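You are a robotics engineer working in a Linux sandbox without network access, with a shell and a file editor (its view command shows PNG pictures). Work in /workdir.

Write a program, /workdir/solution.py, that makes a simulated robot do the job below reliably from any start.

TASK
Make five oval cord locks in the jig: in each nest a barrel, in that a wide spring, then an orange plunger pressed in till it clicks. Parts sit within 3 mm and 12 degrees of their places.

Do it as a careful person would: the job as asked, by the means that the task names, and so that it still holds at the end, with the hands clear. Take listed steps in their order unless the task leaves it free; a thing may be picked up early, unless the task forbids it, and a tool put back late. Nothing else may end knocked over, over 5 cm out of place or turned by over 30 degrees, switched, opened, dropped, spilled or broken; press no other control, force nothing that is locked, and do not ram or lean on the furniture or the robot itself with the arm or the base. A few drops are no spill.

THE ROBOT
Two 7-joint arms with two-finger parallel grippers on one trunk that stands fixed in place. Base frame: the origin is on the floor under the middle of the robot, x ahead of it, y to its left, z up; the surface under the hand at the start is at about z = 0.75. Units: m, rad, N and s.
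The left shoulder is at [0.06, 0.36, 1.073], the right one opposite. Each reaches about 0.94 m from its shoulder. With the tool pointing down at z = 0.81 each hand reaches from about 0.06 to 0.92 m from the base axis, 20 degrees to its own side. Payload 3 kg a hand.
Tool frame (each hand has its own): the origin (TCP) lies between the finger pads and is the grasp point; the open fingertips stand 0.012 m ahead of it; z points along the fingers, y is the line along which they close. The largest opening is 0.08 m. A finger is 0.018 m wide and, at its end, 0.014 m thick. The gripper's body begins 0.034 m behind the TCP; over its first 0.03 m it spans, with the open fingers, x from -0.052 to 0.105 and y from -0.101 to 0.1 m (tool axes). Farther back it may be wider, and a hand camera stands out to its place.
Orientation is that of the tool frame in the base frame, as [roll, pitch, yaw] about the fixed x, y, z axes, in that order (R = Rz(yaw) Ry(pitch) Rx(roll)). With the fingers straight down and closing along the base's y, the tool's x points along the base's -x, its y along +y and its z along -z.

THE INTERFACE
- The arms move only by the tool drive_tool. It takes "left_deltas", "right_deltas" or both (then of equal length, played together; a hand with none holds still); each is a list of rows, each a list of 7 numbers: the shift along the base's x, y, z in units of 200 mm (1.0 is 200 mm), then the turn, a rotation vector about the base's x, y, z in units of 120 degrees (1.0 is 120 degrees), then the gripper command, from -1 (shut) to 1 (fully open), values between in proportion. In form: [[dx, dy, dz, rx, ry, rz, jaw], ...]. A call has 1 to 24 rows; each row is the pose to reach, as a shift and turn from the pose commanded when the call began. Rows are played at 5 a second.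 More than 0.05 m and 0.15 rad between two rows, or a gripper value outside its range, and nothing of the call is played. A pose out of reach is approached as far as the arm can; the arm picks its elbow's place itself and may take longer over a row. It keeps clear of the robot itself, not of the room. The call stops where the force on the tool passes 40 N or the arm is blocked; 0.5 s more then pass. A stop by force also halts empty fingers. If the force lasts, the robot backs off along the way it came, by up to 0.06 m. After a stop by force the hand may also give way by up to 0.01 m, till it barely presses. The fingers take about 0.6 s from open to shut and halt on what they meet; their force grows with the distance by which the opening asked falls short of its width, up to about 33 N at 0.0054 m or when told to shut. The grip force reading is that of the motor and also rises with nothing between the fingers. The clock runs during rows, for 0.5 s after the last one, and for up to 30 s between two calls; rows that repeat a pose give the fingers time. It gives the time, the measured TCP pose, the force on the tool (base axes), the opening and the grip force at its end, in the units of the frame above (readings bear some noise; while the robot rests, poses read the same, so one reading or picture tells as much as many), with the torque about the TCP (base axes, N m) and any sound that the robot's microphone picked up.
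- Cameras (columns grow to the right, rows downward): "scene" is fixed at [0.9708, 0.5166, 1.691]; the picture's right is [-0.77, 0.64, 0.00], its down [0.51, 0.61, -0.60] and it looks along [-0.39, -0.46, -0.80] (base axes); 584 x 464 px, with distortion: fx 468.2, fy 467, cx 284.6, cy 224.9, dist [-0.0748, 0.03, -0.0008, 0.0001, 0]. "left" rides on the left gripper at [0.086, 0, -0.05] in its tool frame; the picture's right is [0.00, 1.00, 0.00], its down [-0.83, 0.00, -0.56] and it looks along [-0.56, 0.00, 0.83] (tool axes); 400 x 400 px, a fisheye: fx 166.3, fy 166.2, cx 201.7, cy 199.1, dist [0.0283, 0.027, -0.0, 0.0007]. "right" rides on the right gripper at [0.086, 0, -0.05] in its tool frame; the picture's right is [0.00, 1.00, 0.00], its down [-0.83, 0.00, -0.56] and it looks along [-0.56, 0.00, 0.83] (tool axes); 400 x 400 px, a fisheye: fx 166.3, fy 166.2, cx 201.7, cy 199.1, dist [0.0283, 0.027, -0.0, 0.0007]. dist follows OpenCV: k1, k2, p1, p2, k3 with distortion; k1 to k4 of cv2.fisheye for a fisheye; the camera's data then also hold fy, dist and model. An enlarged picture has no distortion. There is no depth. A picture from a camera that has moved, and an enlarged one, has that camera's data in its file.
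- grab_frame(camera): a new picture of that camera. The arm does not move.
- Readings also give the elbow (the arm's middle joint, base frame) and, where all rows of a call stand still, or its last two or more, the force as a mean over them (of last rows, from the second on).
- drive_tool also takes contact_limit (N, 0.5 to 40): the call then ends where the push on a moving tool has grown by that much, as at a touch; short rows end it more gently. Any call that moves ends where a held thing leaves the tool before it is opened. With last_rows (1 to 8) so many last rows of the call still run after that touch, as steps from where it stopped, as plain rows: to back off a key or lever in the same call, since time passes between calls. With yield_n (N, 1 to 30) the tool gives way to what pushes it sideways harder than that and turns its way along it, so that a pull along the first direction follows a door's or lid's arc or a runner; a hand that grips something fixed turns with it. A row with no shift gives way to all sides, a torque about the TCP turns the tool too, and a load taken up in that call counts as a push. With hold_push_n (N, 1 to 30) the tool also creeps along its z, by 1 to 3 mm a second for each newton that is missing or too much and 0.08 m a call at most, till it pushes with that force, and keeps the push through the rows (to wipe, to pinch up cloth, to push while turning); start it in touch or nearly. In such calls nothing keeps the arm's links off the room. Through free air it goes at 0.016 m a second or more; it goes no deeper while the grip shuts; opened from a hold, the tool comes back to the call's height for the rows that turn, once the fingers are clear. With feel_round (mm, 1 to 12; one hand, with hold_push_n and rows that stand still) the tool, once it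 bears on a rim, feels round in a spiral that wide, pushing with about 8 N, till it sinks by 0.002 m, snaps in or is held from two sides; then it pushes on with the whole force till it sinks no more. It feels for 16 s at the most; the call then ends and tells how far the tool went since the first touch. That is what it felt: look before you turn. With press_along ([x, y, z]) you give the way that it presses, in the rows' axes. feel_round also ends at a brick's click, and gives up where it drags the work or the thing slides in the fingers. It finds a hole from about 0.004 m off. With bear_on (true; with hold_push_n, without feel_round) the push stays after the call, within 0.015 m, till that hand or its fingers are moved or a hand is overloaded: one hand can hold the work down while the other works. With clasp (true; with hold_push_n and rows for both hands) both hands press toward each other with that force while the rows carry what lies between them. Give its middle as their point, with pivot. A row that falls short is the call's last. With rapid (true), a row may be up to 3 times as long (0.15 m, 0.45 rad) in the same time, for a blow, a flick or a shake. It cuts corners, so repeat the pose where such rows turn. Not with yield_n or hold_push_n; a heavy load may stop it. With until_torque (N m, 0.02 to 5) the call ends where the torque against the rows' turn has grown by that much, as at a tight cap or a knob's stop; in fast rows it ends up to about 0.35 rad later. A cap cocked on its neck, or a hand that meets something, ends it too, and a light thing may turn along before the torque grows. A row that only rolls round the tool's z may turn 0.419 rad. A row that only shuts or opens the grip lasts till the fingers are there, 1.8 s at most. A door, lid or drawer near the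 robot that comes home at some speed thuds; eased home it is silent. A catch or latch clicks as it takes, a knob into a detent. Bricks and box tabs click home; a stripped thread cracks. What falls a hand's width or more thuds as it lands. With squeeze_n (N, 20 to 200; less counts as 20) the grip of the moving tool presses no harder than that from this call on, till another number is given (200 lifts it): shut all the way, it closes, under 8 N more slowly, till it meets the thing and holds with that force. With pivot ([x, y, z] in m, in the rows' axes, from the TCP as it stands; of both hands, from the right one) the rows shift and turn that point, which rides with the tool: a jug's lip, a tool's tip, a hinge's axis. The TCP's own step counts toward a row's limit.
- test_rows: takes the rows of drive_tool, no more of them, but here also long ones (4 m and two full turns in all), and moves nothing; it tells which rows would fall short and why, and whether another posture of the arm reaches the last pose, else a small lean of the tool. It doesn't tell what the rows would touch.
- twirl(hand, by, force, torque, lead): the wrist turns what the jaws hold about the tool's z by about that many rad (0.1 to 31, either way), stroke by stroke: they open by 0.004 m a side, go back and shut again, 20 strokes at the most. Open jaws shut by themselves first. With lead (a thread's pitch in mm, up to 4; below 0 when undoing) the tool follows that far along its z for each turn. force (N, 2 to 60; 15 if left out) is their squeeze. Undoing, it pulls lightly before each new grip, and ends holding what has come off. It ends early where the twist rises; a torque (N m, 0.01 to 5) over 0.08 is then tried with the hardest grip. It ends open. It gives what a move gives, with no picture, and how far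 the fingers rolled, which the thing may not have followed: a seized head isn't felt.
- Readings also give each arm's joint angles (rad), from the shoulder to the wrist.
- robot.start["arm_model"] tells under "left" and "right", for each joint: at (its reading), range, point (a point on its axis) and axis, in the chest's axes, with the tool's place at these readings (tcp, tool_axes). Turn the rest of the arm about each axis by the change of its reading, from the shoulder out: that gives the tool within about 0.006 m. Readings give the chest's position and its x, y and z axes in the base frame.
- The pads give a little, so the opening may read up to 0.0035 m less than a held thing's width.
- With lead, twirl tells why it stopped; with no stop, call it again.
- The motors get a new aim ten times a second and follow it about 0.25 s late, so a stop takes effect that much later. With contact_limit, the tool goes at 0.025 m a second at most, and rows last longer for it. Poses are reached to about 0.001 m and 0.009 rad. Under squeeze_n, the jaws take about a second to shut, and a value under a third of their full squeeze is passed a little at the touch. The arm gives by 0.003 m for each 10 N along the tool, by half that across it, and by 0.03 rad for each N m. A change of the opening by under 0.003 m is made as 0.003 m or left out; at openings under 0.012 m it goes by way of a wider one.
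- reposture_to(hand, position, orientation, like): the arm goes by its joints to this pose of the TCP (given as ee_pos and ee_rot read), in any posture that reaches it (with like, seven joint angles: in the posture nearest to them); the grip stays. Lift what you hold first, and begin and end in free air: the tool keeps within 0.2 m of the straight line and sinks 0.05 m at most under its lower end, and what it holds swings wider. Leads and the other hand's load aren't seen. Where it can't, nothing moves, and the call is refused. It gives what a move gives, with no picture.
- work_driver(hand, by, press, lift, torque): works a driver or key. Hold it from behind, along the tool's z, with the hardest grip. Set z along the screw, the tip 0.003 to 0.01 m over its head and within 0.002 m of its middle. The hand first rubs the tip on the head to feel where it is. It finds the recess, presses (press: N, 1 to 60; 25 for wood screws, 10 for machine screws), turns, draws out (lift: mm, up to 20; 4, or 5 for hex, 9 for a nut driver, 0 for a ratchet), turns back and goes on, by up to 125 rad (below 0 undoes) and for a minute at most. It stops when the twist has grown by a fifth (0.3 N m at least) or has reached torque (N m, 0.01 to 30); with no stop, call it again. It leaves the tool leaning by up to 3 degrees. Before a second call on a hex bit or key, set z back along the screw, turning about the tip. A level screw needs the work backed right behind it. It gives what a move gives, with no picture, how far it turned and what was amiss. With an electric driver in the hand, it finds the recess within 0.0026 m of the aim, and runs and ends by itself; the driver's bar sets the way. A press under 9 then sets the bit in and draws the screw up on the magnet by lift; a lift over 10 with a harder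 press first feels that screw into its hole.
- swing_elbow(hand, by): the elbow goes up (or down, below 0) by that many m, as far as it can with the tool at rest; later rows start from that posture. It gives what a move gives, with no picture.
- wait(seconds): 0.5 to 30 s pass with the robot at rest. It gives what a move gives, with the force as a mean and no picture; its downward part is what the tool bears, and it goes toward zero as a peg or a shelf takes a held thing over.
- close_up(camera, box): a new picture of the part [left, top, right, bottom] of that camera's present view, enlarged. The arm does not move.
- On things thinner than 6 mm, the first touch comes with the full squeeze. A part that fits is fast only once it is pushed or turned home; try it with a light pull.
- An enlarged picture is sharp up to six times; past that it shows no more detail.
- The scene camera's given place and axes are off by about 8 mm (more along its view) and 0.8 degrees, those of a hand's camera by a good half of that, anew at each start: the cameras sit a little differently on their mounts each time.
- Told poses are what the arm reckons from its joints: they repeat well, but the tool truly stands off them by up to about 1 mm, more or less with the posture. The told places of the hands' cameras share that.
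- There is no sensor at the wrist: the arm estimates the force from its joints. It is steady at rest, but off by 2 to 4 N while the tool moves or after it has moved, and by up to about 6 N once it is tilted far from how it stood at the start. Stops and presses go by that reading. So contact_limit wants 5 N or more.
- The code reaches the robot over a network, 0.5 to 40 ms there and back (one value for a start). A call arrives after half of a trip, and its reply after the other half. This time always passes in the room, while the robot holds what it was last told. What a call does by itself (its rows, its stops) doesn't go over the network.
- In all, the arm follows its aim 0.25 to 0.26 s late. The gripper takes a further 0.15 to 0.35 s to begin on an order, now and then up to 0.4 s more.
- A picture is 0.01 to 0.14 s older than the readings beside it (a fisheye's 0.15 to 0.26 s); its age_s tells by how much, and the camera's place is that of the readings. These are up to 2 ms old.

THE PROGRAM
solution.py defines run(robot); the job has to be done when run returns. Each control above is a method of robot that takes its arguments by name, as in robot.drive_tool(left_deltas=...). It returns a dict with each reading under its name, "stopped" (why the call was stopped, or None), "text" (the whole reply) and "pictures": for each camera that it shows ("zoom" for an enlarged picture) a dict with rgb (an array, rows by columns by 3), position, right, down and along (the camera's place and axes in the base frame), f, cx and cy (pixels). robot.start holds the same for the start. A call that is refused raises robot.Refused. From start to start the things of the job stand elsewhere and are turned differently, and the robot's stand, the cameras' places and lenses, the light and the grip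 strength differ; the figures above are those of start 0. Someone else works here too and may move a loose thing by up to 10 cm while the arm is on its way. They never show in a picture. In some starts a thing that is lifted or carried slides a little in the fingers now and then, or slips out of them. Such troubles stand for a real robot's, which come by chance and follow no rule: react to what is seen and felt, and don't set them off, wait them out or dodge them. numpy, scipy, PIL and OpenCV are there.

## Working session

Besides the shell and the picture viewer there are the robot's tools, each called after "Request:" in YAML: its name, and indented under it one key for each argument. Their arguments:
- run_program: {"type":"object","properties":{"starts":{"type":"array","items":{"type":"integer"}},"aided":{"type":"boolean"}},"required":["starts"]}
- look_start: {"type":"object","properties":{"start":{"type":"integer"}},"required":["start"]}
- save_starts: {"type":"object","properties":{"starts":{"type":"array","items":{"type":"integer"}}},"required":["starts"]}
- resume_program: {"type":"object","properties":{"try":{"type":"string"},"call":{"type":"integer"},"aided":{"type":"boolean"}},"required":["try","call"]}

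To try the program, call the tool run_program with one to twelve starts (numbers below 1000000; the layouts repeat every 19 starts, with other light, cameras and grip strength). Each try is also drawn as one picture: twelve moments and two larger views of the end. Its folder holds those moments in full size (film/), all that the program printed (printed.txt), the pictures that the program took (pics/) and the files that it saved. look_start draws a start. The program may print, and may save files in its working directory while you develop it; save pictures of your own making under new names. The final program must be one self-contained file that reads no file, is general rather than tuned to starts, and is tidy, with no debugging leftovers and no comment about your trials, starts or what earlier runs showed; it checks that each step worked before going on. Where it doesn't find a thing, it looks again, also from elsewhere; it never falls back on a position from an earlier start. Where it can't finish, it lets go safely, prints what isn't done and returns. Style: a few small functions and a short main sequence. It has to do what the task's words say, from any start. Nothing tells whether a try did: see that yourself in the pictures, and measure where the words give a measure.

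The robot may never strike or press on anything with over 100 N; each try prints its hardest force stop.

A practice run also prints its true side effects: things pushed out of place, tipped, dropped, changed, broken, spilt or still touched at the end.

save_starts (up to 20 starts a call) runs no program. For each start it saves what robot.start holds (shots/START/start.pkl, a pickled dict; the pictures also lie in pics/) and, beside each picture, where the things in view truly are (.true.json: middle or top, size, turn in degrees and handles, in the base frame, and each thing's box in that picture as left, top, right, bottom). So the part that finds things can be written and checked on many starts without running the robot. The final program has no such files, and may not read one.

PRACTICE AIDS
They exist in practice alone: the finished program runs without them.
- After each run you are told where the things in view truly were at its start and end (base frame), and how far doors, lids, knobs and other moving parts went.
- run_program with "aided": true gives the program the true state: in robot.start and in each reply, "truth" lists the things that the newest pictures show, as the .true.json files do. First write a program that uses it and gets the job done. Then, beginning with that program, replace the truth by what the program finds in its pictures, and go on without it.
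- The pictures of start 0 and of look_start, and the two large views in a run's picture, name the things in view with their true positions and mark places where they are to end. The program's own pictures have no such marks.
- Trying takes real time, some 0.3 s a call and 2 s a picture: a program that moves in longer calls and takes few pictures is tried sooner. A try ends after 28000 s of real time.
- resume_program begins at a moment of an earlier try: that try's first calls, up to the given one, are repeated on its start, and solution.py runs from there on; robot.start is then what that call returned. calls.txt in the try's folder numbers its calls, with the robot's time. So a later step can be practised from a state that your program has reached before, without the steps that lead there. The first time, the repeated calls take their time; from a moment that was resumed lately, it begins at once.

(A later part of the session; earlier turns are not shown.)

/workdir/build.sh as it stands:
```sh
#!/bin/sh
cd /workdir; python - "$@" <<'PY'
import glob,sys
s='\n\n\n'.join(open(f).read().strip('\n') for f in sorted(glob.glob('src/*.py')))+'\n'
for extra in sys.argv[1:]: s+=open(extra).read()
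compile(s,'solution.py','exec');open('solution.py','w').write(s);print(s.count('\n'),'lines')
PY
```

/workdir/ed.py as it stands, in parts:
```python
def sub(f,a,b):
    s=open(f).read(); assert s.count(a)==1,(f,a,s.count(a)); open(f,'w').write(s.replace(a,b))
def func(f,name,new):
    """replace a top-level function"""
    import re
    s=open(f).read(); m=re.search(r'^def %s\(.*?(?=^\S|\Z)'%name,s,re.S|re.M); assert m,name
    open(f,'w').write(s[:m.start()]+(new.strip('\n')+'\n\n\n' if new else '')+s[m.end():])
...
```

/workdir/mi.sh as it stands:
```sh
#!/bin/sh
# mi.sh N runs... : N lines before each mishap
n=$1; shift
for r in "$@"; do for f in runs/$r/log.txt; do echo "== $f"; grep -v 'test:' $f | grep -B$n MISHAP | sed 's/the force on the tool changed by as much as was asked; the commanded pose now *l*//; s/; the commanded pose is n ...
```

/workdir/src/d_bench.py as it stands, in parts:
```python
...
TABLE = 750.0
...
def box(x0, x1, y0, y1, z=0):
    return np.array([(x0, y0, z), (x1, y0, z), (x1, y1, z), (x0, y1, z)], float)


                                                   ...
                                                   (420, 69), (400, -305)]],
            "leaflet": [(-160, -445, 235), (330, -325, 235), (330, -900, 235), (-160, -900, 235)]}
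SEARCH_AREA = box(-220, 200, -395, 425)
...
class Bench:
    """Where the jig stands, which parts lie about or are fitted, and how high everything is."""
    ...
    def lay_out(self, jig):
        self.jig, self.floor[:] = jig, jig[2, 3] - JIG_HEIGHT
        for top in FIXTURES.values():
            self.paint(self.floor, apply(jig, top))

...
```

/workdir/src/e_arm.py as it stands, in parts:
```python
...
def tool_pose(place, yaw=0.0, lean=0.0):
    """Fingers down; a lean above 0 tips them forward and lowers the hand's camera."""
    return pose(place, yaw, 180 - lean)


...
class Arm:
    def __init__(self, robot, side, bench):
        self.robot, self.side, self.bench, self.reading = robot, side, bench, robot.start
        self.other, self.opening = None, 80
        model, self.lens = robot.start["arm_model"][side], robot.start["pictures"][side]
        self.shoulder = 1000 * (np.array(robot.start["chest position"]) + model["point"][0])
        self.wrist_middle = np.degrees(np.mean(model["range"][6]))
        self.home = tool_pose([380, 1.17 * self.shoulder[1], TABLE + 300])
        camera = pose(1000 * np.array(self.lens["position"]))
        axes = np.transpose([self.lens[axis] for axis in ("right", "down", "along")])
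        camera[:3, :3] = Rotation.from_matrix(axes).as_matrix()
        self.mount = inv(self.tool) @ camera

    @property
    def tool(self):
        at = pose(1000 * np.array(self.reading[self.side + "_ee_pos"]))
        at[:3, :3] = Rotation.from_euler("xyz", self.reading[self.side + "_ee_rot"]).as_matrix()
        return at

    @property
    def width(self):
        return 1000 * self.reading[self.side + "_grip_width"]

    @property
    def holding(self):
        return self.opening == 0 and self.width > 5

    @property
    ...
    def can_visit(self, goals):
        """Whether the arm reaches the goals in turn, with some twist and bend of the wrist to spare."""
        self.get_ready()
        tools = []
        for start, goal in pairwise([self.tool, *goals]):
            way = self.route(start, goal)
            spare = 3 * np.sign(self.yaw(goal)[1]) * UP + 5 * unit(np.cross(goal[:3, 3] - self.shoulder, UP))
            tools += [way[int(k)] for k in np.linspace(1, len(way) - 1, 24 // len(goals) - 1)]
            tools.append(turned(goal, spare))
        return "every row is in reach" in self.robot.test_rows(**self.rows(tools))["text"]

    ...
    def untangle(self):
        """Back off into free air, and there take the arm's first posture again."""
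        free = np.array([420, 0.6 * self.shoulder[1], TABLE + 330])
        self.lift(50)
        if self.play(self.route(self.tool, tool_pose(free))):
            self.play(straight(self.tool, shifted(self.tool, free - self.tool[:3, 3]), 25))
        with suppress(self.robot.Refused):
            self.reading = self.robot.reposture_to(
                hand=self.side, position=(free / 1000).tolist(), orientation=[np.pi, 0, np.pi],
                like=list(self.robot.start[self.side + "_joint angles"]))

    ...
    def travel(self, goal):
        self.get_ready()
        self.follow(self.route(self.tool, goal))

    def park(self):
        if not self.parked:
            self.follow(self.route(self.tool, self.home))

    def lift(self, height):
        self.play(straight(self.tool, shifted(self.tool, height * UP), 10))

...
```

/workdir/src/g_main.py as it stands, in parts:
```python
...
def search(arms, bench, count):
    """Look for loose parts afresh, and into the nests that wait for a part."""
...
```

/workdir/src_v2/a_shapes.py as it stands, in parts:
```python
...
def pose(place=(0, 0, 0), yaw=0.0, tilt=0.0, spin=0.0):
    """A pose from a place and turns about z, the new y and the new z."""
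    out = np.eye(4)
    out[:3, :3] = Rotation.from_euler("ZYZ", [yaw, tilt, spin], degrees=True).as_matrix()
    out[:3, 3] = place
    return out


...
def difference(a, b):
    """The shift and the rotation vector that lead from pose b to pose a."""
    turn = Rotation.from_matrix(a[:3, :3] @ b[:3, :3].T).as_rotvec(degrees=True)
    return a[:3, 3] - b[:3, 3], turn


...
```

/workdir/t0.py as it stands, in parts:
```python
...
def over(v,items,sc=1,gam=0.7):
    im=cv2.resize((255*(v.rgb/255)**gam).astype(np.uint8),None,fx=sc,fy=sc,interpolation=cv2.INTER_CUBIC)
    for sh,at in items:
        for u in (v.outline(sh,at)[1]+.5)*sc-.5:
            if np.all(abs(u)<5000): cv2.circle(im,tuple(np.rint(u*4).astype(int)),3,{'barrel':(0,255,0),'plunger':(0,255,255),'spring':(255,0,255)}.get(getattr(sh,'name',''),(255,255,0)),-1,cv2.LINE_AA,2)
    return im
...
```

View /workdir/pics/a.png

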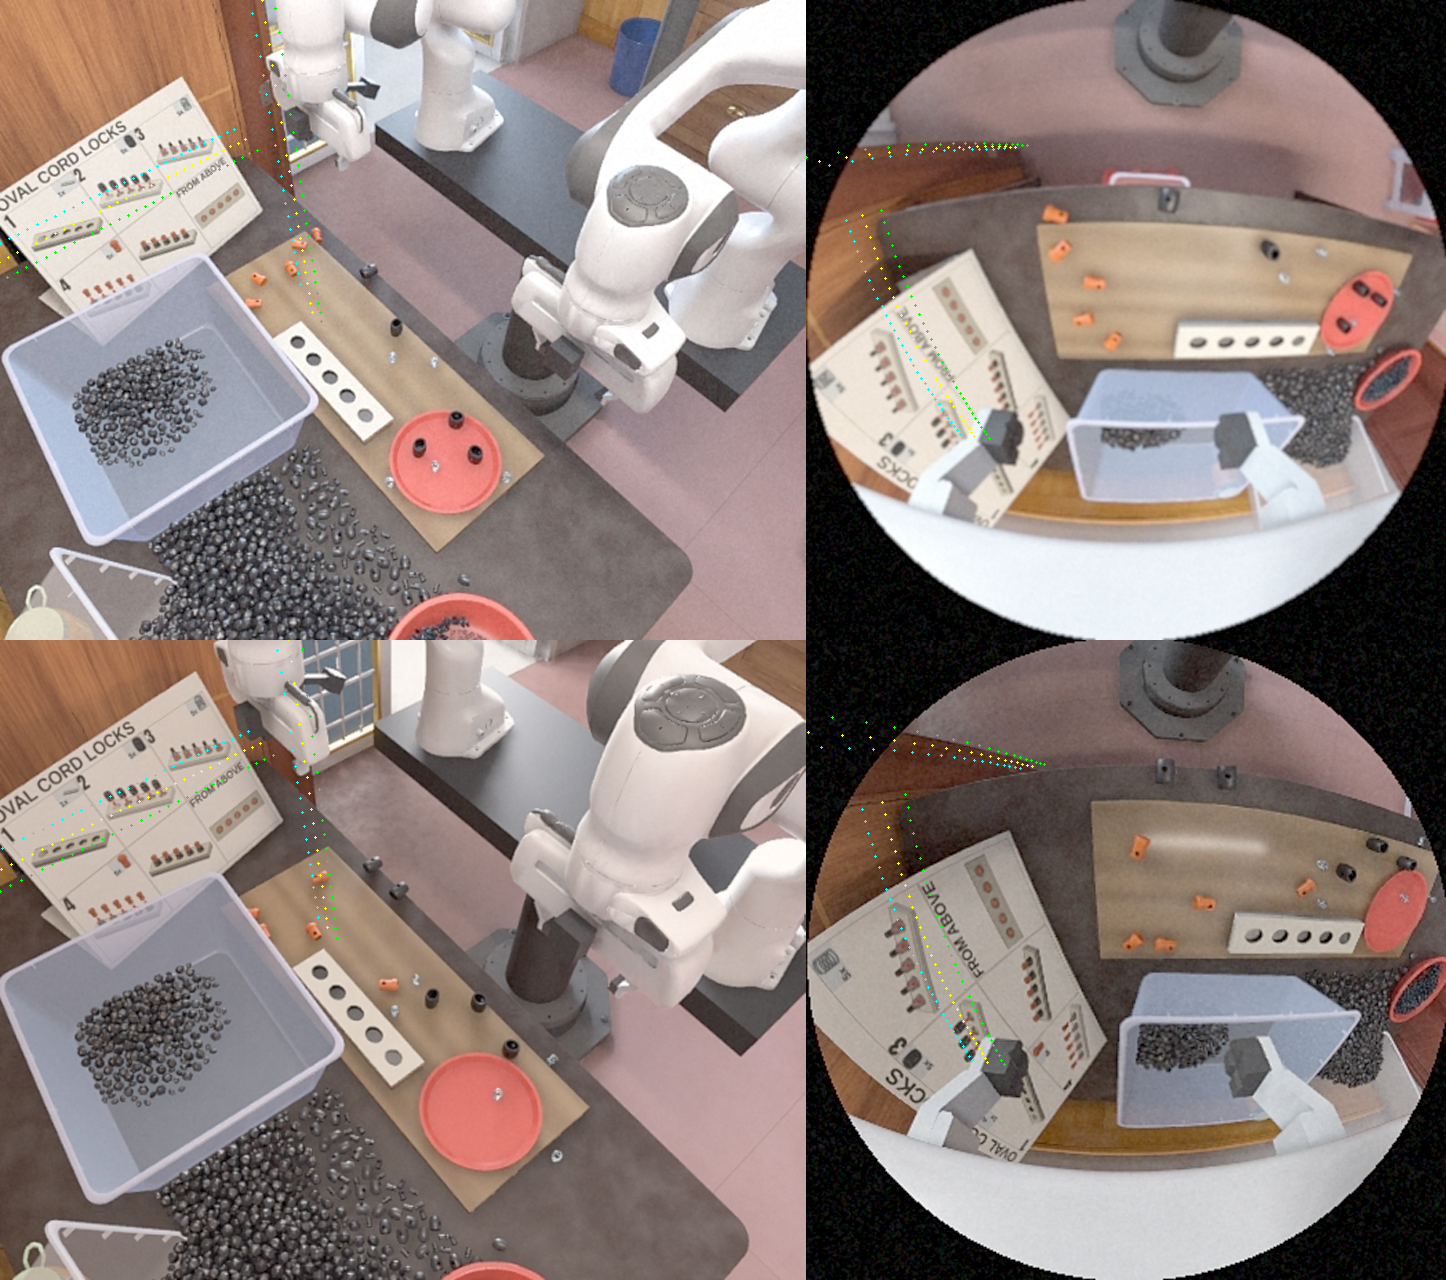

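```bash
cd /workdir && grep -c REPOSTURE runs/01[0246]*/log.txt | tr '\n' ' '; cat ed.py; cp -r src src_v3; python - <<'E'
from ed import *
sub(E,'''tool_pose([380, 1.17 * self.shoulder[1], TABLE + 300])''','''tool_pose([400, 1.07 * self.shoulder[1], TABLE + 380])''')
func(E,'get_ready','''    def raise_elbow(self):
        """Bring an elbow that has strayed to the side back up, away from the furniture."""
        if self.roll > 0.4 and not self.holding:
            with suppress(self.robot.Refused):
                self.reading = self.robot.swing_elbow(hand=self.side, by=0.3)

    def get_ready(self):
        """Have the other arm make room, and straighten out an upper arm that has rolled over."""
        self.other.park()
        self.raise_elbow()
        if self.roll > 1.5 and not self.holding:
            self.untangle()
''')
sub(E,'''    @property
    def holding(self):''','''    @property
    def roll(self):
        """How far the upper arm is rolled from elbow up, in rad."""
        return abs(self.reading[self.side + "_joint angles"][2])

    @property
    def holding(self):''')
sub(E,'''        if not self.parked:
''','''        if not self.parked:
            self.raise_elbow()
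''')
sub(D,'''(-160, -900, 235)]}''','''(-160, -900, 235)],
            "cupboard": box(-335, 400, -900, -615, 900)}''')
E
cat > x2.py <<'E'

np.set_printoptions(precision=2, suppress=True, linewidth=200)
def run(robot):
    bench = Bench()
    arms = right, left = Arm(robot, "right", bench), Arm(robot, "left", bench)
    right.other, left.other = left, right
    bench.lay_out(pose((735,-70,780.7)))
    F=open('log.txt','w')
    def q(tag): print(tag,right.reading['time_s'],np.array(right.reading['right_joint angles']),np.array(right.reading['right_elbow']),file=F,flush=True)
    old=Arm.raise_elbow
    def new(s):
        t,r=s.tool,s.reading; old(s)
        if s is right and r is not s.reading: q('  swing'); print('      ',*difference(s.tool,t),s.reading['stopped'],[l for l in s.reading['text'].split('\n') if not l.startswith(('left_','right_','chest','time'))],file=F)
    Arm.raise_elbow=new
    rng=np.random.default_rng(0)
    for k in range(12):
        for j in range(3):
            t=tool_pose((rng.uniform(470,740),rng.uniform(-330,100),900),rng.uniform(-60,180),rng.uniform(-45,45))
            try: right.travel(t)
            except Mishap as m: print(m,file=F)
            q('work')
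        right.park(); q('HOME')
E
./build.sh x2.py; sed -n '/def raise_elbow/,/def lift/p' src/e_arm.py
```

```text
runs/010_start1/log.txt:0 runs/010_start2/log.txt:0 runs/010_start3/log.txt:1 runs/010_start4/log.txt:0 runs/012_start0/log.txt:2 runs/012_start13/log.txt:0 runs/012_start15/log.txt:1 runs/012_start5/log.txt:2 runs/012_start7/log.txt:2 runs/012_start8/log.txt:1 runs/014_start10/log.txt:1 runs/014_start11/log.txt:0 runs/014_start13/log.txt:1 runs/014_start18/log.txt:3 runs/014_start5/log.txt:2 runs/014_start9/log.txt:0 runs/016_start0/log.txt:2 runs/016_start12/log.txt:1 runs/016_start14/log.txt:2 runs/016_start16/log.txt:4 runs/016_start17/log.txt:1 runs/016_start6/log.txt:0 def sub(f,a,b):
    s=open(f).read(); assert s.count(a)==1,(f,a,s.count(a)); open(f,'w').write(s.replace(a,b))
def func(f,name,new):
    """replace a top-level function"""
    import re
    s=open(f).read(); m=re.search(r'^def %s\(.*?(?=^\S|\Z)'%name,s,re.S|re.M); assert m,name
    open(f,'w').write(s[:m.start()]+(new.strip('\n')+'\n\n\n' if new else '')+s[m.end():])
A,B,C,D,E,F,G=['src/'+n for n in ('a_shapes.py','b_vision.py','c_find.py','d_bench.py','e_arm.py','f_plan.py','g_main.py')]
1206 linesTraceback (most recent call last):
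  File "<stdin>", line 3, in <module>
  File "/workdir/ed.py", line 6, in func
    s=open(f).read(); m=re.search(r'^def %s\(.*?(?=^\S|\Z)'%name,s,re.S|re.M); assert m,name
                                                                                      ^
AssertionError: get_ready
```

Request:
run_program:
  starts: [3]
  aided: true

```text
start 3: the program crashed; ended at 0 s after 0 calls; force stops 0; side effects: none; picture: runs/017_start3/film.png
truly, at the start (base frame, m): oval barrel middle [0.531, 0.161, 0.76], turned -83.0 degrees; wide spring middle [0.574, 0.067, 0.766], turned 108.0 degrees; oval barrel middle [0.749, 0.138, 0.775], turned -102.0 degrees; wide spring middle [0.539, -0.027, 0.756], turned -101.0 degrees; oval barrel middle [0.674, 0.018, 0.773], turned -82.0 degrees; wide spring middle [0.625, 0.241, 0.766], turned 85.0 degrees; oval barrel middle [0.647, -0.115, 0.773], turned 174.0 degrees; wide spring middle [0.609, -0.106, 0.766], turned -132.0 degrees; oval barrel middle [0.642, 0.062, 0.773], turned 167.0 degrees; wide spring middle [0.569, -0.133, 0.766], turned -27.0 degrees; oval plunger middle [0.578, -0.314, 0.766], turned 145.0 degrees; oval plunger middle [0.603, -0.257, 0.766], turned -97.0 degrees; oval plunger middle [0.575, -0.19, 0.766], turned -90.0 degrees; oval plunger middle [0.553, -0.239, 0.763], turned -63.0 degrees; oval plunger middle [0.538, -0.072, 0.757], turned 161.0 degrees; cord lock barrel middle [0.786, 0.302, 0.758], turned -149.0 degrees
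truly, at the end (base frame, m): oval barrel middle [0.531, 0.161, 0.76], turned -83.0 degrees; wide spring middle [0.574, 0.067, 0.766], turned 108.0 degrees; oval barrel middle [0.749, 0.138, 0.775], turned -102.0 degrees; wide spring middle [0.539, -0.027, 0.756], turned -101.0 degrees; oval barrel middle [0.674, 0.018, 0.773], turned -82.0 degrees; wide spring middle [0.625, 0.241, 0.766], turned 85.0 degrees; oval barrel middle [0.647, -0.115, 0.773], turned 174.0 degrees; wide spring middle [0.609, -0.106, 0.766], turned -132.0 degrees; oval barrel middle [0.642, 0.062, 0.773], turned 167.0 degrees; wide spring middle [0.569, -0.133, 0.766], turned -27.0 degrees; oval plunger middle [0.578, -0.314, 0.766], turned 145.0 degrees; oval plunger middle [0.603, -0.257, 0.766], turned -97.0 degrees; oval plunger middle [0.575, -0.19, 0.766], turned -90.0 degrees; oval plunger middle [0.553, -0.239, 0.763], turned -63.0 degrees; oval plunger middle [0.538, -0.072, 0.757], turned 161.0 degrees; cord lock barrel middle [0.786, 0.302, 0.758], turned -149.0 degrees
Traceback (most recent call last):
  File "solution.py", line 1194, in run
    old=Arm.raise_elbow
        ^^^^^^^^^^^^^^^
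AttributeError: type object 'Arm' has no attribute 'raise_elbow'
```

```bash
cd /workdir && cat >> ed.py <<'E'
def meth(f,name,new):
    """replace a method"""
    import re
    s=open(f).read(); m=re.search(r'^    def %s\(.*?(?=^    \S|^\n\n\S|\Z)'%name,s,re.S|re.M); assert m,name
    tail='\n' if s[m.end():m.end()+1]=='\n' or m.end()==len(s) else '\n\n'
    open(f,'w').write(s[:m.start()]+(new.strip('\n')+tail if new else '')+s[m.end():])
E
python - <<'E'
from ed import *
meth(E,'get_ready','''    def raise_elbow(self):
        """Bring an elbow that has strayed to the side back up, away from the furniture."""
        if self.roll > 0.4 and not self.holding:
            with suppress(self.robot.Refused):
                self.reading = self.robot.swing_elbow(hand=self.side, by=0.3)

    def get_ready(self):
        """Have the other arm make room, and straighten out an upper arm that has rolled over."""
        self.other.park()
        self.raise_elbow()
        if self.roll > 1.5 and not self.holding:
            self.untangle()
''')
sub(E,'''    @property
    def holding(self):''','''    @property
    def roll(self):
        """How far the upper arm is rolled from elbow up, in rad."""
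        return abs(self.reading[self.side + "_joint angles"][2])

    @property
    def holding(self):''')
sub(E,'''        if not self.parked:
''','''        if not self.parked:
            self.raise_elbow()
''')
sub(D,'''(-160, -900, 235)]}''','''(-160, -900, 235)],
            "cupboard": box(-335, 400, -900, -615, 900)}''')
E
./build.sh x2.py; sed -n '/def raise_elbow/,/def lift/p' src/e_arm.py
```

```text
1220 lines
    def raise_elbow(self):
        """Bring an elbow that has strayed to the side back up, away from the furniture."""
        if self.roll > 0.4 and not self.holding:
            with suppress(self.robot.Refused):
                self.reading = self.robot.swing_elbow(hand=self.side, by=0.3)

    def get_ready(self):
        """Have the other arm make room, and straighten out an upper arm that has rolled over."""
        self.other.park()
        self.raise_elbow()
        if self.roll > 1.5 and not self.holding:
            self.untangle()

    def travel(self, goal):
        self.get_ready()
        self.follow(self.route(self.tool, goal))

    def park(self):
        if not self.parked:
            self.raise_elbow()
            self.follow(self.route(self.tool, self.home))

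    def lift(self, height):
```

Request:
run_program:
  starts: [3]
  aided: true

```text
start 3: the program ran to its end; ended at 273 s after 76 calls; force stops 0; side effects: none; picture: runs/018_start3/film.png
truly, at the start (base frame, m): oval barrel middle [0.531, 0.161, 0.76], turned -83.0 degrees; wide spring middle [0.574, 0.067, 0.766], turned 108.0 degrees; oval barrel middle [0.749, 0.138, 0.775], turned -102.0 degrees; wide spring middle [0.539, -0.027, 0.756], turned -101.0 degrees; oval barrel middle [0.674, 0.018, 0.773], turned -82.0 degrees; wide spring middle [0.625, 0.241, 0.766], turned 85.0 degrees; oval barrel middle [0.647, -0.115, 0.773], turned 174.0 degrees; wide spring middle [0.609, -0.106, 0.766], turned -132.0 degrees; oval barrel middle [0.642, 0.062, 0.773], turned 167.0 degrees; wide spring middle [0.569, -0.133, 0.766], turned -27.0 degrees; oval plunger middle [0.578, -0.314, 0.766], turned 145.0 degrees; oval plunger middle [0.603, -0.257, 0.766], turned -97.0 degrees; oval plunger middle [0.575, -0.19, 0.766], turned -90.0 degrees; oval plunger middle [0.553, -0.239, 0.763], turned -63.0 degrees; oval plunger middle [0.538, -0.072, 0.757], turned 161.0 degrees; cord lock barrel middle [0.786, 0.302, 0.758], turned -149.0 degrees
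truly, at the end (base frame, m): oval barrel middle [0.531, 0.161, 0.76], turned -83.0 degrees; wide spring middle [0.574, 0.067, 0.766], turned 108.0 degrees; oval barrel middle [0.749, 0.138, 0.775], turned -102.0 degrees; wide spring middle [0.539, -0.027, 0.756], turned -101.0 degrees; oval barrel middle [0.674, 0.018, 0.773], turned -82.0 degrees; wide spring middle [0.625, 0.241, 0.766], turned 85.0 degrees; oval barrel middle [0.647, -0.115, 0.773], turned 174.0 degrees; wide spring middle [0.609, -0.106, 0.766], turned -132.0 degrees; oval barrel middle [0.642, 0.062, 0.773], turned 167.0 degrees; wide spring middle [0.569, -0.133, 0.766], turned -27.0 degrees; oval plunger middle [0.578, -0.314, 0.766], turned 145.0 degrees; oval plunger middle [0.603, -0.257, 0.766], turned -97.0 degrees; oval plunger middle [0.575, -0.19, 0.766], turned -90.0 degrees; oval plunger middle [0.553, -0.239, 0.763], turned -63.0 degrees; oval plunger middle [0.538, -0.072, 0.757], turned 161.0 degrees
```

```bash
cd /workdir && cut -c1-150 runs/018_start3/log.txt | awk '!/^      / || n++<4'
```

```text
work 8.0 [-0.02  0.63  0.11  1.64  0.54  1.39  0.71] [ 0.31 -0.36  1.28]
work 15.3 [ 0.11  0.83  0.56  1.49 -0.15  0.71 -0.92] [ 0.33 -0.28  1.23]
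  swing 16.7 [ 0.47  0.75  0.1   1.48  0.34  0.73 -1.19] [ 0.3  -0.23  1.25]
       [-0.6  0.1 -1.3] [0.   0.05 0.02] None ['right hand out of reach, approached as far as the arm can: row 1']
work 21.3 [ 1.02  0.74 -0.26  1.54 -0.72  1.04 -1.12] [ 0.22 -0.14  1.25]
HOME 28.4 [ 0.45 -0.77 -0.42  2.54 -0.3   1.33  0.21] [-0.07 -0.46  1.35]
  swing 29.6 [ 0.12 -0.7  -0.16  2.56 -0.11  1.28  0.03] [-0.08 -0.39  1.37]
       [0.1 0.6 0.1] [-0.07 -0.34  0.  ] None ['right hand out of reach, approached as far as the arm can: row 1']
work 35.9 [ 0.32  0.47 -0.18  1.94 -0.66  0.7  -1.35] [ 0.27 -0.31  1.32]
work 41.3 [ 0.51  0.71 -0.17  1.46  0.14  1.1   0.1 ] [ 0.3  -0.24  1.26]
work 46.3 [ 0.16 -0.03 -0.01  2.62  0.41  0.61 -1.95] [ 0.13 -0.35  1.39]
HOME 51.5 [-0.31 -0.7   0.19  2.55  0.13  1.29 -0.2 ] [-0.07 -0.3   1.37]
work 59.9 [ 0.24  0.89  0.02  1.15  0.18  1.83 -2.89] [ 0.35 -0.29  1.21]
work 64.9 [ 0.8   0.62 -0.33  1.67  0.03  0.93 -1.33] [ 0.25 -0.2   1.29]
work 68.3 [ 1.09  0.44 -0.43  1.95  0.04  1.06 -0.51] [ 0.18 -0.2   1.33]
  swing 69.1 [ 1.09  0.44 -0.43  1.95  0.04  1.06 -0.51] [ 0.18 -0.2   1.33]
       [0. 0. 0.] [0. 0. 0.] None ['right hand out of reach, approached as far as the arm can: row 1']
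HOME 73.7 [ 0.59 -0.82 -0.53  2.54 -0.39  1.36  0.3 ] [-0.07 -0.5   1.34]
  swing 75.1 [ 0.15 -0.71 -0.19  2.56 -0.13  1.28  0.04] [-0.08 -0.4   1.37]
       [0.  0.4 0. ] [0. 0. 0.] None ['right hand out of reach, approached as far as the arm can: row 1']
work 82.8 [ 0.6   0.54  0.08  1.79 -0.36  0.7  -1.94] [ 0.25 -0.22  1.3 ]
work 87.4 [ 0.56  0.41 -0.24  1.98 -0.17  0.89 -0.98] [ 0.24 -0.27  1.33]
work 92.4 [ 1.06  0.52 -0.39  1.89  0.08  0.63  0.76] [ 0.2  -0.18  1.31]
HOME 97.4 [ 0.69 -0.86 -0.6   2.53 -0.45  1.39  0.36] [-0.06 -0.52  1.33]
  swing 98.8 [ 0.18 -0.71 -0.21  2.56 -0.14  1.29  0.06] [-0.08 -0.4   1.36]
work 105.5 [ 0.73  0.37  0.1   2.03 -0.58  0.89 -1.02] [ 0.2  -0.23  1.34]
work 110.9 [ 0.28  0.89 -0.25  1.14  0.04  1.66 -0.3 ] [ 0.35 -0.3   1.21]
work 114.8 [ 0.55  0.93 -0.1   1.08  0.43  1.75  0.49] [ 0.32 -0.21  1.2 ]
HOME 119.6 [ 0.36 -0.74 -0.36  2.55 -0.24  1.32  0.15] [-0.08 -0.44  1.36]
work 123.6 [ 0.46  0.2  -0.23  2.34 -0.11  0.53  1.  ] [ 0.19 -0.31  1.37]
work 127.0 [ 0.99  0.31 -0.39  2.24 -1.28  0.4   2.01] [ 0.18 -0.23  1.35]
the right hand did not arrive (out of reach)
work 140.4 [ 0.17 -0.51  0.19  2.55  0.1   1.1   0.3 ] [-0.02 -0.36  1.39]
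HOME 143.6 [ 0.02 -0.7  -0.08  2.56 -0.05  1.28 -0.03] [-0.08 -0.37  1.37]
work 148.6 [ 0.5   0.69  0.26  1.5  -0.23  1.09 -0.22] [ 0.28 -0.21  1.26]
work 154.0 [ 0.29  0.84  0.54  1.38 -0.52  1.02 -1.98] [ 0.32 -0.24  1.23]
  swing 154.9 [ 0.36  0.81  0.44  1.39 -0.43  1.   -2.03] [ 0.31 -0.23  1.24]
work 160.1 [-0.07  0.5   0.43  2.    0.35  0.41 -1.19] [ 0.28 -0.34  1.31]
  swing 160.9 [-0.07  0.5   0.43  2.    0.35  0.41 -1.19] [ 0.28 -0.34  1.31]
HOME 165.5 [-0.27 -0.7   0.16  2.55  0.1   1.29 -0.17] [-0.07 -0.31  1.37]
work 171.8 [ 0.33  0.47  0.13  1.93  0.85  0.88 -2.09] [ 0.26 -0.28  1.32]
work 175.6 [ 0.32  0.56  0.2   1.76  0.41  1.39 -2.52] [ 0.28 -0.27  1.3 ]
work 178.2 [ 0.41  0.64  0.26  1.64  0.31  1.45 -2.53] [ 0.28 -0.24  1.28]
HOME 186.3 [-0.42 -0.72  0.29  2.55  0.19  1.3  -0.26] [-0.07 -0.28  1.36]
work 193.8 [ 0.31  0.63  0.42  1.69  0.25  1.1  -2.13] [ 0.28 -0.25  1.29]
  swing 194.9 [ 0.5   0.59  0.2   1.68  0.39  1.13 -2.21] [ 0.27 -0.23  1.29]
work 198.9 [ 0.06  0.48  0.02  1.87  0.52  1.28 -2.51] [ 0.28 -0.34  1.32]
work 203.7 [ 0.34  0.25  0.26  2.28  2.02  0.1  -2.24] [ 0.2  -0.29  1.36]
HOME 208.1 [-0.37 -0.72  0.24  2.56  0.17  1.29 -0.22] [-0.07 -0.29  1.36]
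work 213.1 [ 0.3   0.66  0.65  1.72 -0.73  1.63 -0.3 ] [ 0.28 -0.24  1.28]
  swing 214.4 [ 0.63  0.56  0.25  1.74 -0.55  1.52 -0.42] [ 0.24 -0.2   1.3 ]
work 218.4 [-0.2   0.41  0.27  2.   -0.12  0.75 -1.99] [ 0.26 -0.38  1.33]
work 221.9 [ 0.23  0.47 -0.12  1.98 -1.16  0.46 -1.33] [ 0.27 -0.32  1.32]
HOME 229.1 [ 0.03 -0.69 -0.09  2.55 -0.06  1.28 -0.02] [-0.08 -0.37  1.37]
work 236.9 [ 0.56  0.28 -0.16  2.16  0.13  0.8  -2.7 ] [ 0.21 -0.28  1.35]
work 240.3 [ 0.77  0.11 -0.52  2.53 -0.89  0.29 -1.59] [ 0.16 -0.32  1.38]
  swing 241.2 [ 0.77  0.11 -0.52  2.53 -0.89  0.29 -1.59] [ 0.16 -0.32  1.38]
work 245.7 [ 0.7   0.06 -0.37  2.52  0.18  0.54 -1.24] [ 0.15 -0.32  1.38]
HOME 250.3 [ 0.29 -0.74 -0.29  2.56 -0.21  1.3   0.13] [-0.08 -0.43  1.36]
work 254.9 [ 0.49  0.68 -0.12  1.5   0.12  1.1   0.18] [ 0.3  -0.24  1.27]
work 262.6 [ 0.21  0.6   0.29  1.73 -0.44  0.71 -2.22] [ 0.3  -0.29  1.29]
work 265.8 [ 0.57  0.42 -0.02  2.02 -0.88  0.68 -1.26] [ 0.23 -0.25  1.33]
HOME 273.1 [ 0.15 -0.7  -0.18  2.55 -0.12  1.29  0.03] [-0.08 -0.4   1.37]
```

```bash
cd /workdir && python - <<'E'
from ed import *
sub(E,'''        if self.roll > 0.4 and not self.holding:
            with suppress(self.robot.Refused):
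                self.reading = self.robot.swing_elbow(hand=self.side, by=0.3)''','''        if self.roll > 0.4 and not self.holding and self.reading is not self.raised:
            with suppress(self.robot.Refused):
                self.reading = self.raised = self.robot.swing_elbow(hand=self.side, by=0.3)''')
sub(E,'self.other, self.opening = None, 80','self.other, self.raised, self.opening = None, None, 80')
sub(E,'''        free = np.array([420, 0.6 * self.shoulder[1], TABLE + 330])
        self.lift(50)
''','''        free = np.array([490, 0.55 * self.shoulder[1], TABLE + 350])
        self.lift(50)
        self.raise_elbow()
''')
E
./mi.sh 12 016_start16 016_start12
```

```text
== runs/016_start16/log.txt
 529.2   lower left -0.2
 531.1   grip 0.0 -> 10.6 [ 0.6  0.6 -0.1  2.1  0.1  0.4  0.4]
 536.8   fit #78 insert/carry SUNK[BARREL] 0.81 [636.1  34.3 785.3] yaw 90 tilt 0 err [ 1.1 -0.7  0.3] yaw -1 tilt 0
 536.8   fit #79 see_held/insert HELD_SPRING 0.61 [636.6  34.2 832.8] yaw -65 tilt 1 err [-0.4 -0.8  0.8] yaw 0 tilt -0
 539.2   fit #80 see_held/insert HELD_SPRING 0.61 [636.8  34.7 811.8] yaw -3 tilt 1 err [-0.2 -0.3  0.8] yaw 0 tilt -0
 543.8   lower left -0.5
 545.7   grip 16.6 -> 16.5 [ 0.6  0.7 -0.1  1.8  0.1  0.6  0.5]
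 550.9   fit #81 see_fitted SUNK[BARREL] 0.73 [636.   34.5 785.3] yaw 90 tilt 0 err [ 1.  -0.5  0.3] yaw -1 tilt 0
 550.9   fit #81 see_fitted SPRING 0.35 [635.5  34.5 781.1] yaw -60 tilt 0 err [ 0.5 -0.5  0.1] yaw 0 tilt 0
 559.4   fit #83 inspect SPRING 0.79 [552.6 304.7 768.9] yaw -117 tilt 1 err [ 0.6 -0.3  0.9] yaw 0 tilt 1
 559.4 PLAN spring (553,305) tilt 1 cpu 0.9 left yaw 105 lean 0 -> [635.7  79.1 802.4] yaw 121 tilt 0 yaw 16 lean 1 held [-5.  0. 13.]
 567.1   fit #84 pick/carry SPRING 0.01 [556.3 305.4 768.9] yaw -30 tilt 1 err [-44.7  40.4   0.9] yaw 0 tilt 1
 567.1 MISHAP the spring has moved
--
 917.3   fit #128 insert/carry SUNK[BARREL] 0.86 [636.5 171.8 785.9] yaw 90 tilt 0 err [ 0.5 -0.2  0.9] yaw -0 tilt 0
 917.3   fit #129 see_held/insert HELD_SPRING 0.63 [637.  171.8 833.8] yaw -3 tilt 1 err [ 1.  -0.2  0.8] yaw 0 tilt -0
 919.7   fit #130 see_held/insert HELD_SPRING 0.65 [635.9 172.3 810.9] yaw -32 tilt 1 err [ 0.9  0.3 -0.1] yaw 0 tilt 0
 924.4   lower left 0.1
 926.3   grip 16.9 -> 16.8 [ 0.8  0.6 -0.4  2.   0.4  0.6  0.3]
 931.9   fit #131 see_fitted SUNK[BARREL] 0.74 [636.3 171.9 785.8] yaw 90 tilt 0 err [ 0.3 -0.1  0.8] yaw -0 tilt 0
 931.9   fit #131 see_fitted SPRING 0.43 [636.6 172.  781.5] yaw -61 tilt 0 err [ 0.6 -0.   0.5] yaw 0 tilt 0
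 945.9    REPOSTURE
 956.5   fit #133 inspect PLUNGER 0.85 [ 655.3 -189.4  766.9] yaw -138 tilt 85 err [0.3 0.6 0.9] yaw 0 tilt 0
 956.5 PLAN plunger (655,-189) tilt 85 cpu 0.8 None
 956.5 PLAN plunger (655,-189) tilt 85 cpu 1.3 right yaw 28 lean 20 -> [484.6 -20.1 767.6] yaw -90 tilt 85 yaw 76 lean 14 held [-3.9 -0.3 10.5]
 970.5    REPOSTURE
 970.5 MISHAP the right hand did not arrive (out of reach)
--
1150.9   fit #157 insert/carry SUNK[BARREL] 0.66 [635.7 -11.8 786.3] yaw 89 tilt 0 err [0.7 0.2 1.3] yaw -0 tilt 0
1150.9   fit #158 see_held/insert PLUNGER 0.74 [635.7 -11.7 839.5] yaw 89 tilt 1 err [-0.3  0.3  0.5] yaw 0 tilt 1
1153.3   fit #159 see_held/insert PLUNGER 0.73 [636.1 -11.5 818.6] yaw 89 tilt 0 err [0.1 0.5 0.6] yaw 1 tilt 0
1158.3   lower left -0.2
1160.0   grip 24.8 -> 24.8 [ 1.1  0.9 -0.4  2.1  0.6 -0.6  0.2]
1168.5   fit #161 see_fitted SUNK[PLUNGER] 0.71 [634.8 -11.1 804.8] yaw 88 tilt 2 err [-0.2  0.9  0.8] yaw -0 tilt 2
1179.1    STOP stopped in row 19 (right hand): [[1.5, 0.6, 4.0]]
1179.1     heard: snap
1179.1   lower left 18.5
1191.0   fit #163 inspect PLUNGER 0.79 [ 660.6 -140.9  766.3] yaw -9 tilt 85 err [0.6 0.1 0.3] yaw 1 tilt 0
1191.0 PLAN plunger (661,-141) tilt 85 cpu 0.8 None
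1191.0 PLAN plunger (661,-141) tilt 85 cpu 1.6 None
1191.0 MISHAP no grip on the plunger is free
== runs/016_start12/log.txt
 407.1   grip 29.8 -> 29.7 [ 1.3  1.1 -0.8  1.8  0.3  0.2  1. ]
 420.0   fit #53 inspect BARREL 0.72 [693.1 -30.1 773.6] yaw 90 tilt 0 err [ 0.1 -0.1  0.6] yaw 0 tilt 0
 427.5 PLAN barrel (693,-30) tilt 0 cpu 1.8 left yaw 15 lean 10 -> [784.8  21.7 786.4] yaw 90 tilt 0 yaw 15 lean 10 held [6.7 0.  9.9]
 433.6   fit #54 pick/carry BARREL 0.80 [693.7 -29.6 773.7] yaw 90 tilt 0 err [0.7 0.4 0.7] yaw 0 tilt 0
 436.6   lower left -0.2
 438.8   grip 0.0 -> 24.0 [ 0.4  1.   0.2  1.4 -0.4  0.7  1.1]
 444.3   fit #55 insert/carry NEST 0.72 [784.7  21.7 786.2] yaw 90 tilt 0 
 444.3   fit #56 see_held/insert BARREL 0.76 [784.6  21.8 820.5] yaw 91 tilt 0 err [-0.4 -0.2  0.5] yaw 1 tilt -1
 446.6   fit #57 see_held/insert BARREL 0.76 [784.7  21.7 799.5] yaw 90 tilt 0 err [-0.3 -0.3  0.5] yaw -0 tilt 0
 451.8   lower left 0.4
 453.8   grip 29.8 -> 29.7 [ 0.4  1.2  0.2  1.  -0.4  0.9  0.9]
 461.7   fit #59 see_fitted SUNK[BARREL] 0.73 [786.   22.3 785.6] yaw 90 tilt 0 err [-0.   0.3  0.6] yaw 0 tilt 0
 461.7 MISHAP no barrel is in sight
```

```bash
cd /workdir && cat p16.py; grep -h NONE /tmp/mc1.txt /tmp/mc2.txt | sort | cut -c1-130
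```

```text
from p5 import *
rng=np.random.default_rng(int(sys.argv[1]));n=0
while n<int(sys.argv[2]):
    k=rng.choice([8,16,5,0,13,2,6]);b,arms=world(k,0);li=rng.integers(3);sh=LAYERS[li];done=rng.integers(5)
    for i,y in enumerate(NESTS): b.nests[y]=[Part(s,b.jig@pose((0,y,4.8+SEAT[s]))) for s in LAYERS[:li+(i<done)]]
    P=apply(b.jig,(rng.uniform(-215,75),rng.uniform(-350,350),0)) if n%2 else apply(b.jig,(rng.uniform(-60,65),rng.uniform(-150,150),0));P[2]=b.under(b.floor,P)
    p=Part(sh,shifted(resting(sh,int(rng.choice([90,90,90,90,0,180])),int(rng.integers(360))),P));b.loose=[]
    H=b.heights(0)
    if (p.points[:,2]-b.under(H,p.points)).min()<-.1: continue
    if sh is SPRING and tilt_of(p.at)>170: continue
    n+=1;b.loose=[p];t=time.time()
    s='%d done %d %s (%.0f,%.0f,%.0f) tilt %.0f dir %.0f:'%(k,done,sh.name,*(p.place-b.jig[:3,3]),tilt_of(p.at),bearing(p.at[:3,2] if p.lying else p.at[:3,0]))
    m=plan(arms,p,nest_goals(b,sh),5.5) or plan(arms,p,set_down_goals(b,p))
    print(s,'NONE' if m is None else 'ok','%.0fs'%(time.time()-t),flush=True)
0 done 1 spring (54,15,-16) tilt 90 dir -129: NONE 3s
0 done 2 spring (2,-23,8) tilt 0 dir -153: NONE 4s
13 done 0 plunger (55,68,-14) tilt 85 dir -12: NONE 13s
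13 done 1 plunger (46,58,-14) tilt 85 dir 1: NONE 2s
13 done 3 plunger (-42,29,-8) tilt 0 dir -66: NONE 6s
13 done 4 plunger (14,-72,8) tilt 85 dir -58: NONE 3s
16 done 0 barrel (44,-120,-12) tilt 90 dir 100: NONE 3s
16 done 3 plunger (53,72,-14) tilt 85 dir 139: NONE 3s
16 done 4 plunger (17,-17,8) tilt 85 dir 22: NONE 3s
2 done 0 plunger (49,-26,-8) tilt 0 dir -80: NONE 2s
2 done 1 spring (12,-26,6) tilt 90 dir -89: NONE 5s
2 done 2 barrel (13,-341,-16) tilt 180 dir -168: NONE 5s
2 done 3 spring (48,70,-16) tilt 90 dir -144: NONE 2s
2 done 4 barrel (47,90,-7) tilt 180 dir -103: NONE 6s
2 done 4 plunger (29,53,14) tilt 180 dir 109: NONE 5s
2 done 4 spring (41,-109,-16) tilt 90 dir 62: NONE 3s
2 done 4 spring (51,1,-16) tilt 90 dir 96: NONE 3s
5 done 0 spring (43,-117,-14) tilt 0 dir 20: NONE 3s
5 done 1 plunger (45,-33,-8) tilt 180 dir 170: NONE 3s
5 done 1 spring (44,-138,-16) tilt 90 dir -76: NONE 3s
5 done 2 plunger (18,-75,8) tilt 85 dir 143: NONE 4s
5 done 3 plunger (-43,-5,-8) tilt 0 dir 128: NONE 7s
5 done 3 plunger (14,-143,-14) tilt 85 dir 176: NONE 4s
5 done 4 spring (-8,27,6) tilt 90 dir -28: NONE 2s
6 done 1 barrel (49,-23,-12) tilt 90 dir 83: NONE 21s
6 done 2 plunger (48,-20,-14) tilt 85 dir 73: NONE 2s
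6 done 3 plunger (67,-345,-17) tilt 0 dir 100: NONE 3s
6 done 4 barrel (73,-320,-20) tilt 90 dir -63: NONE 3s
6 done 4 plunger (37,-191,-14) tilt 85 dir 24: NONE 5s
6 done 4 plunger (41,-20,-14) tilt 85 dir -85: NONE 13s
6 done 4 spring (48,-33,-14) tilt 0 dir -165: NONE 3s
8 done 1 spring (48,-92,-16) tilt 90 dir -77: NONE 3s
8 done 2 barrel (-28,-64,15) tilt 180 dir 86: NONE 16s
8 done 3 plunger (-10,-148,-14) tilt 85 dir -132: NONE 4s
8 done 3 spring (37,34,-14) tilt 0 dir -30: NONE 4s
8 done 3 spring (45,49,-16) tilt 90 dir 124: NONE 3s
8 done 4 plunger (64,-340,-17) tilt 0 dir -76: NONE 4s
8 done 4 spring (14,133,-16) tilt 90 dir -163: NONE 3s
```

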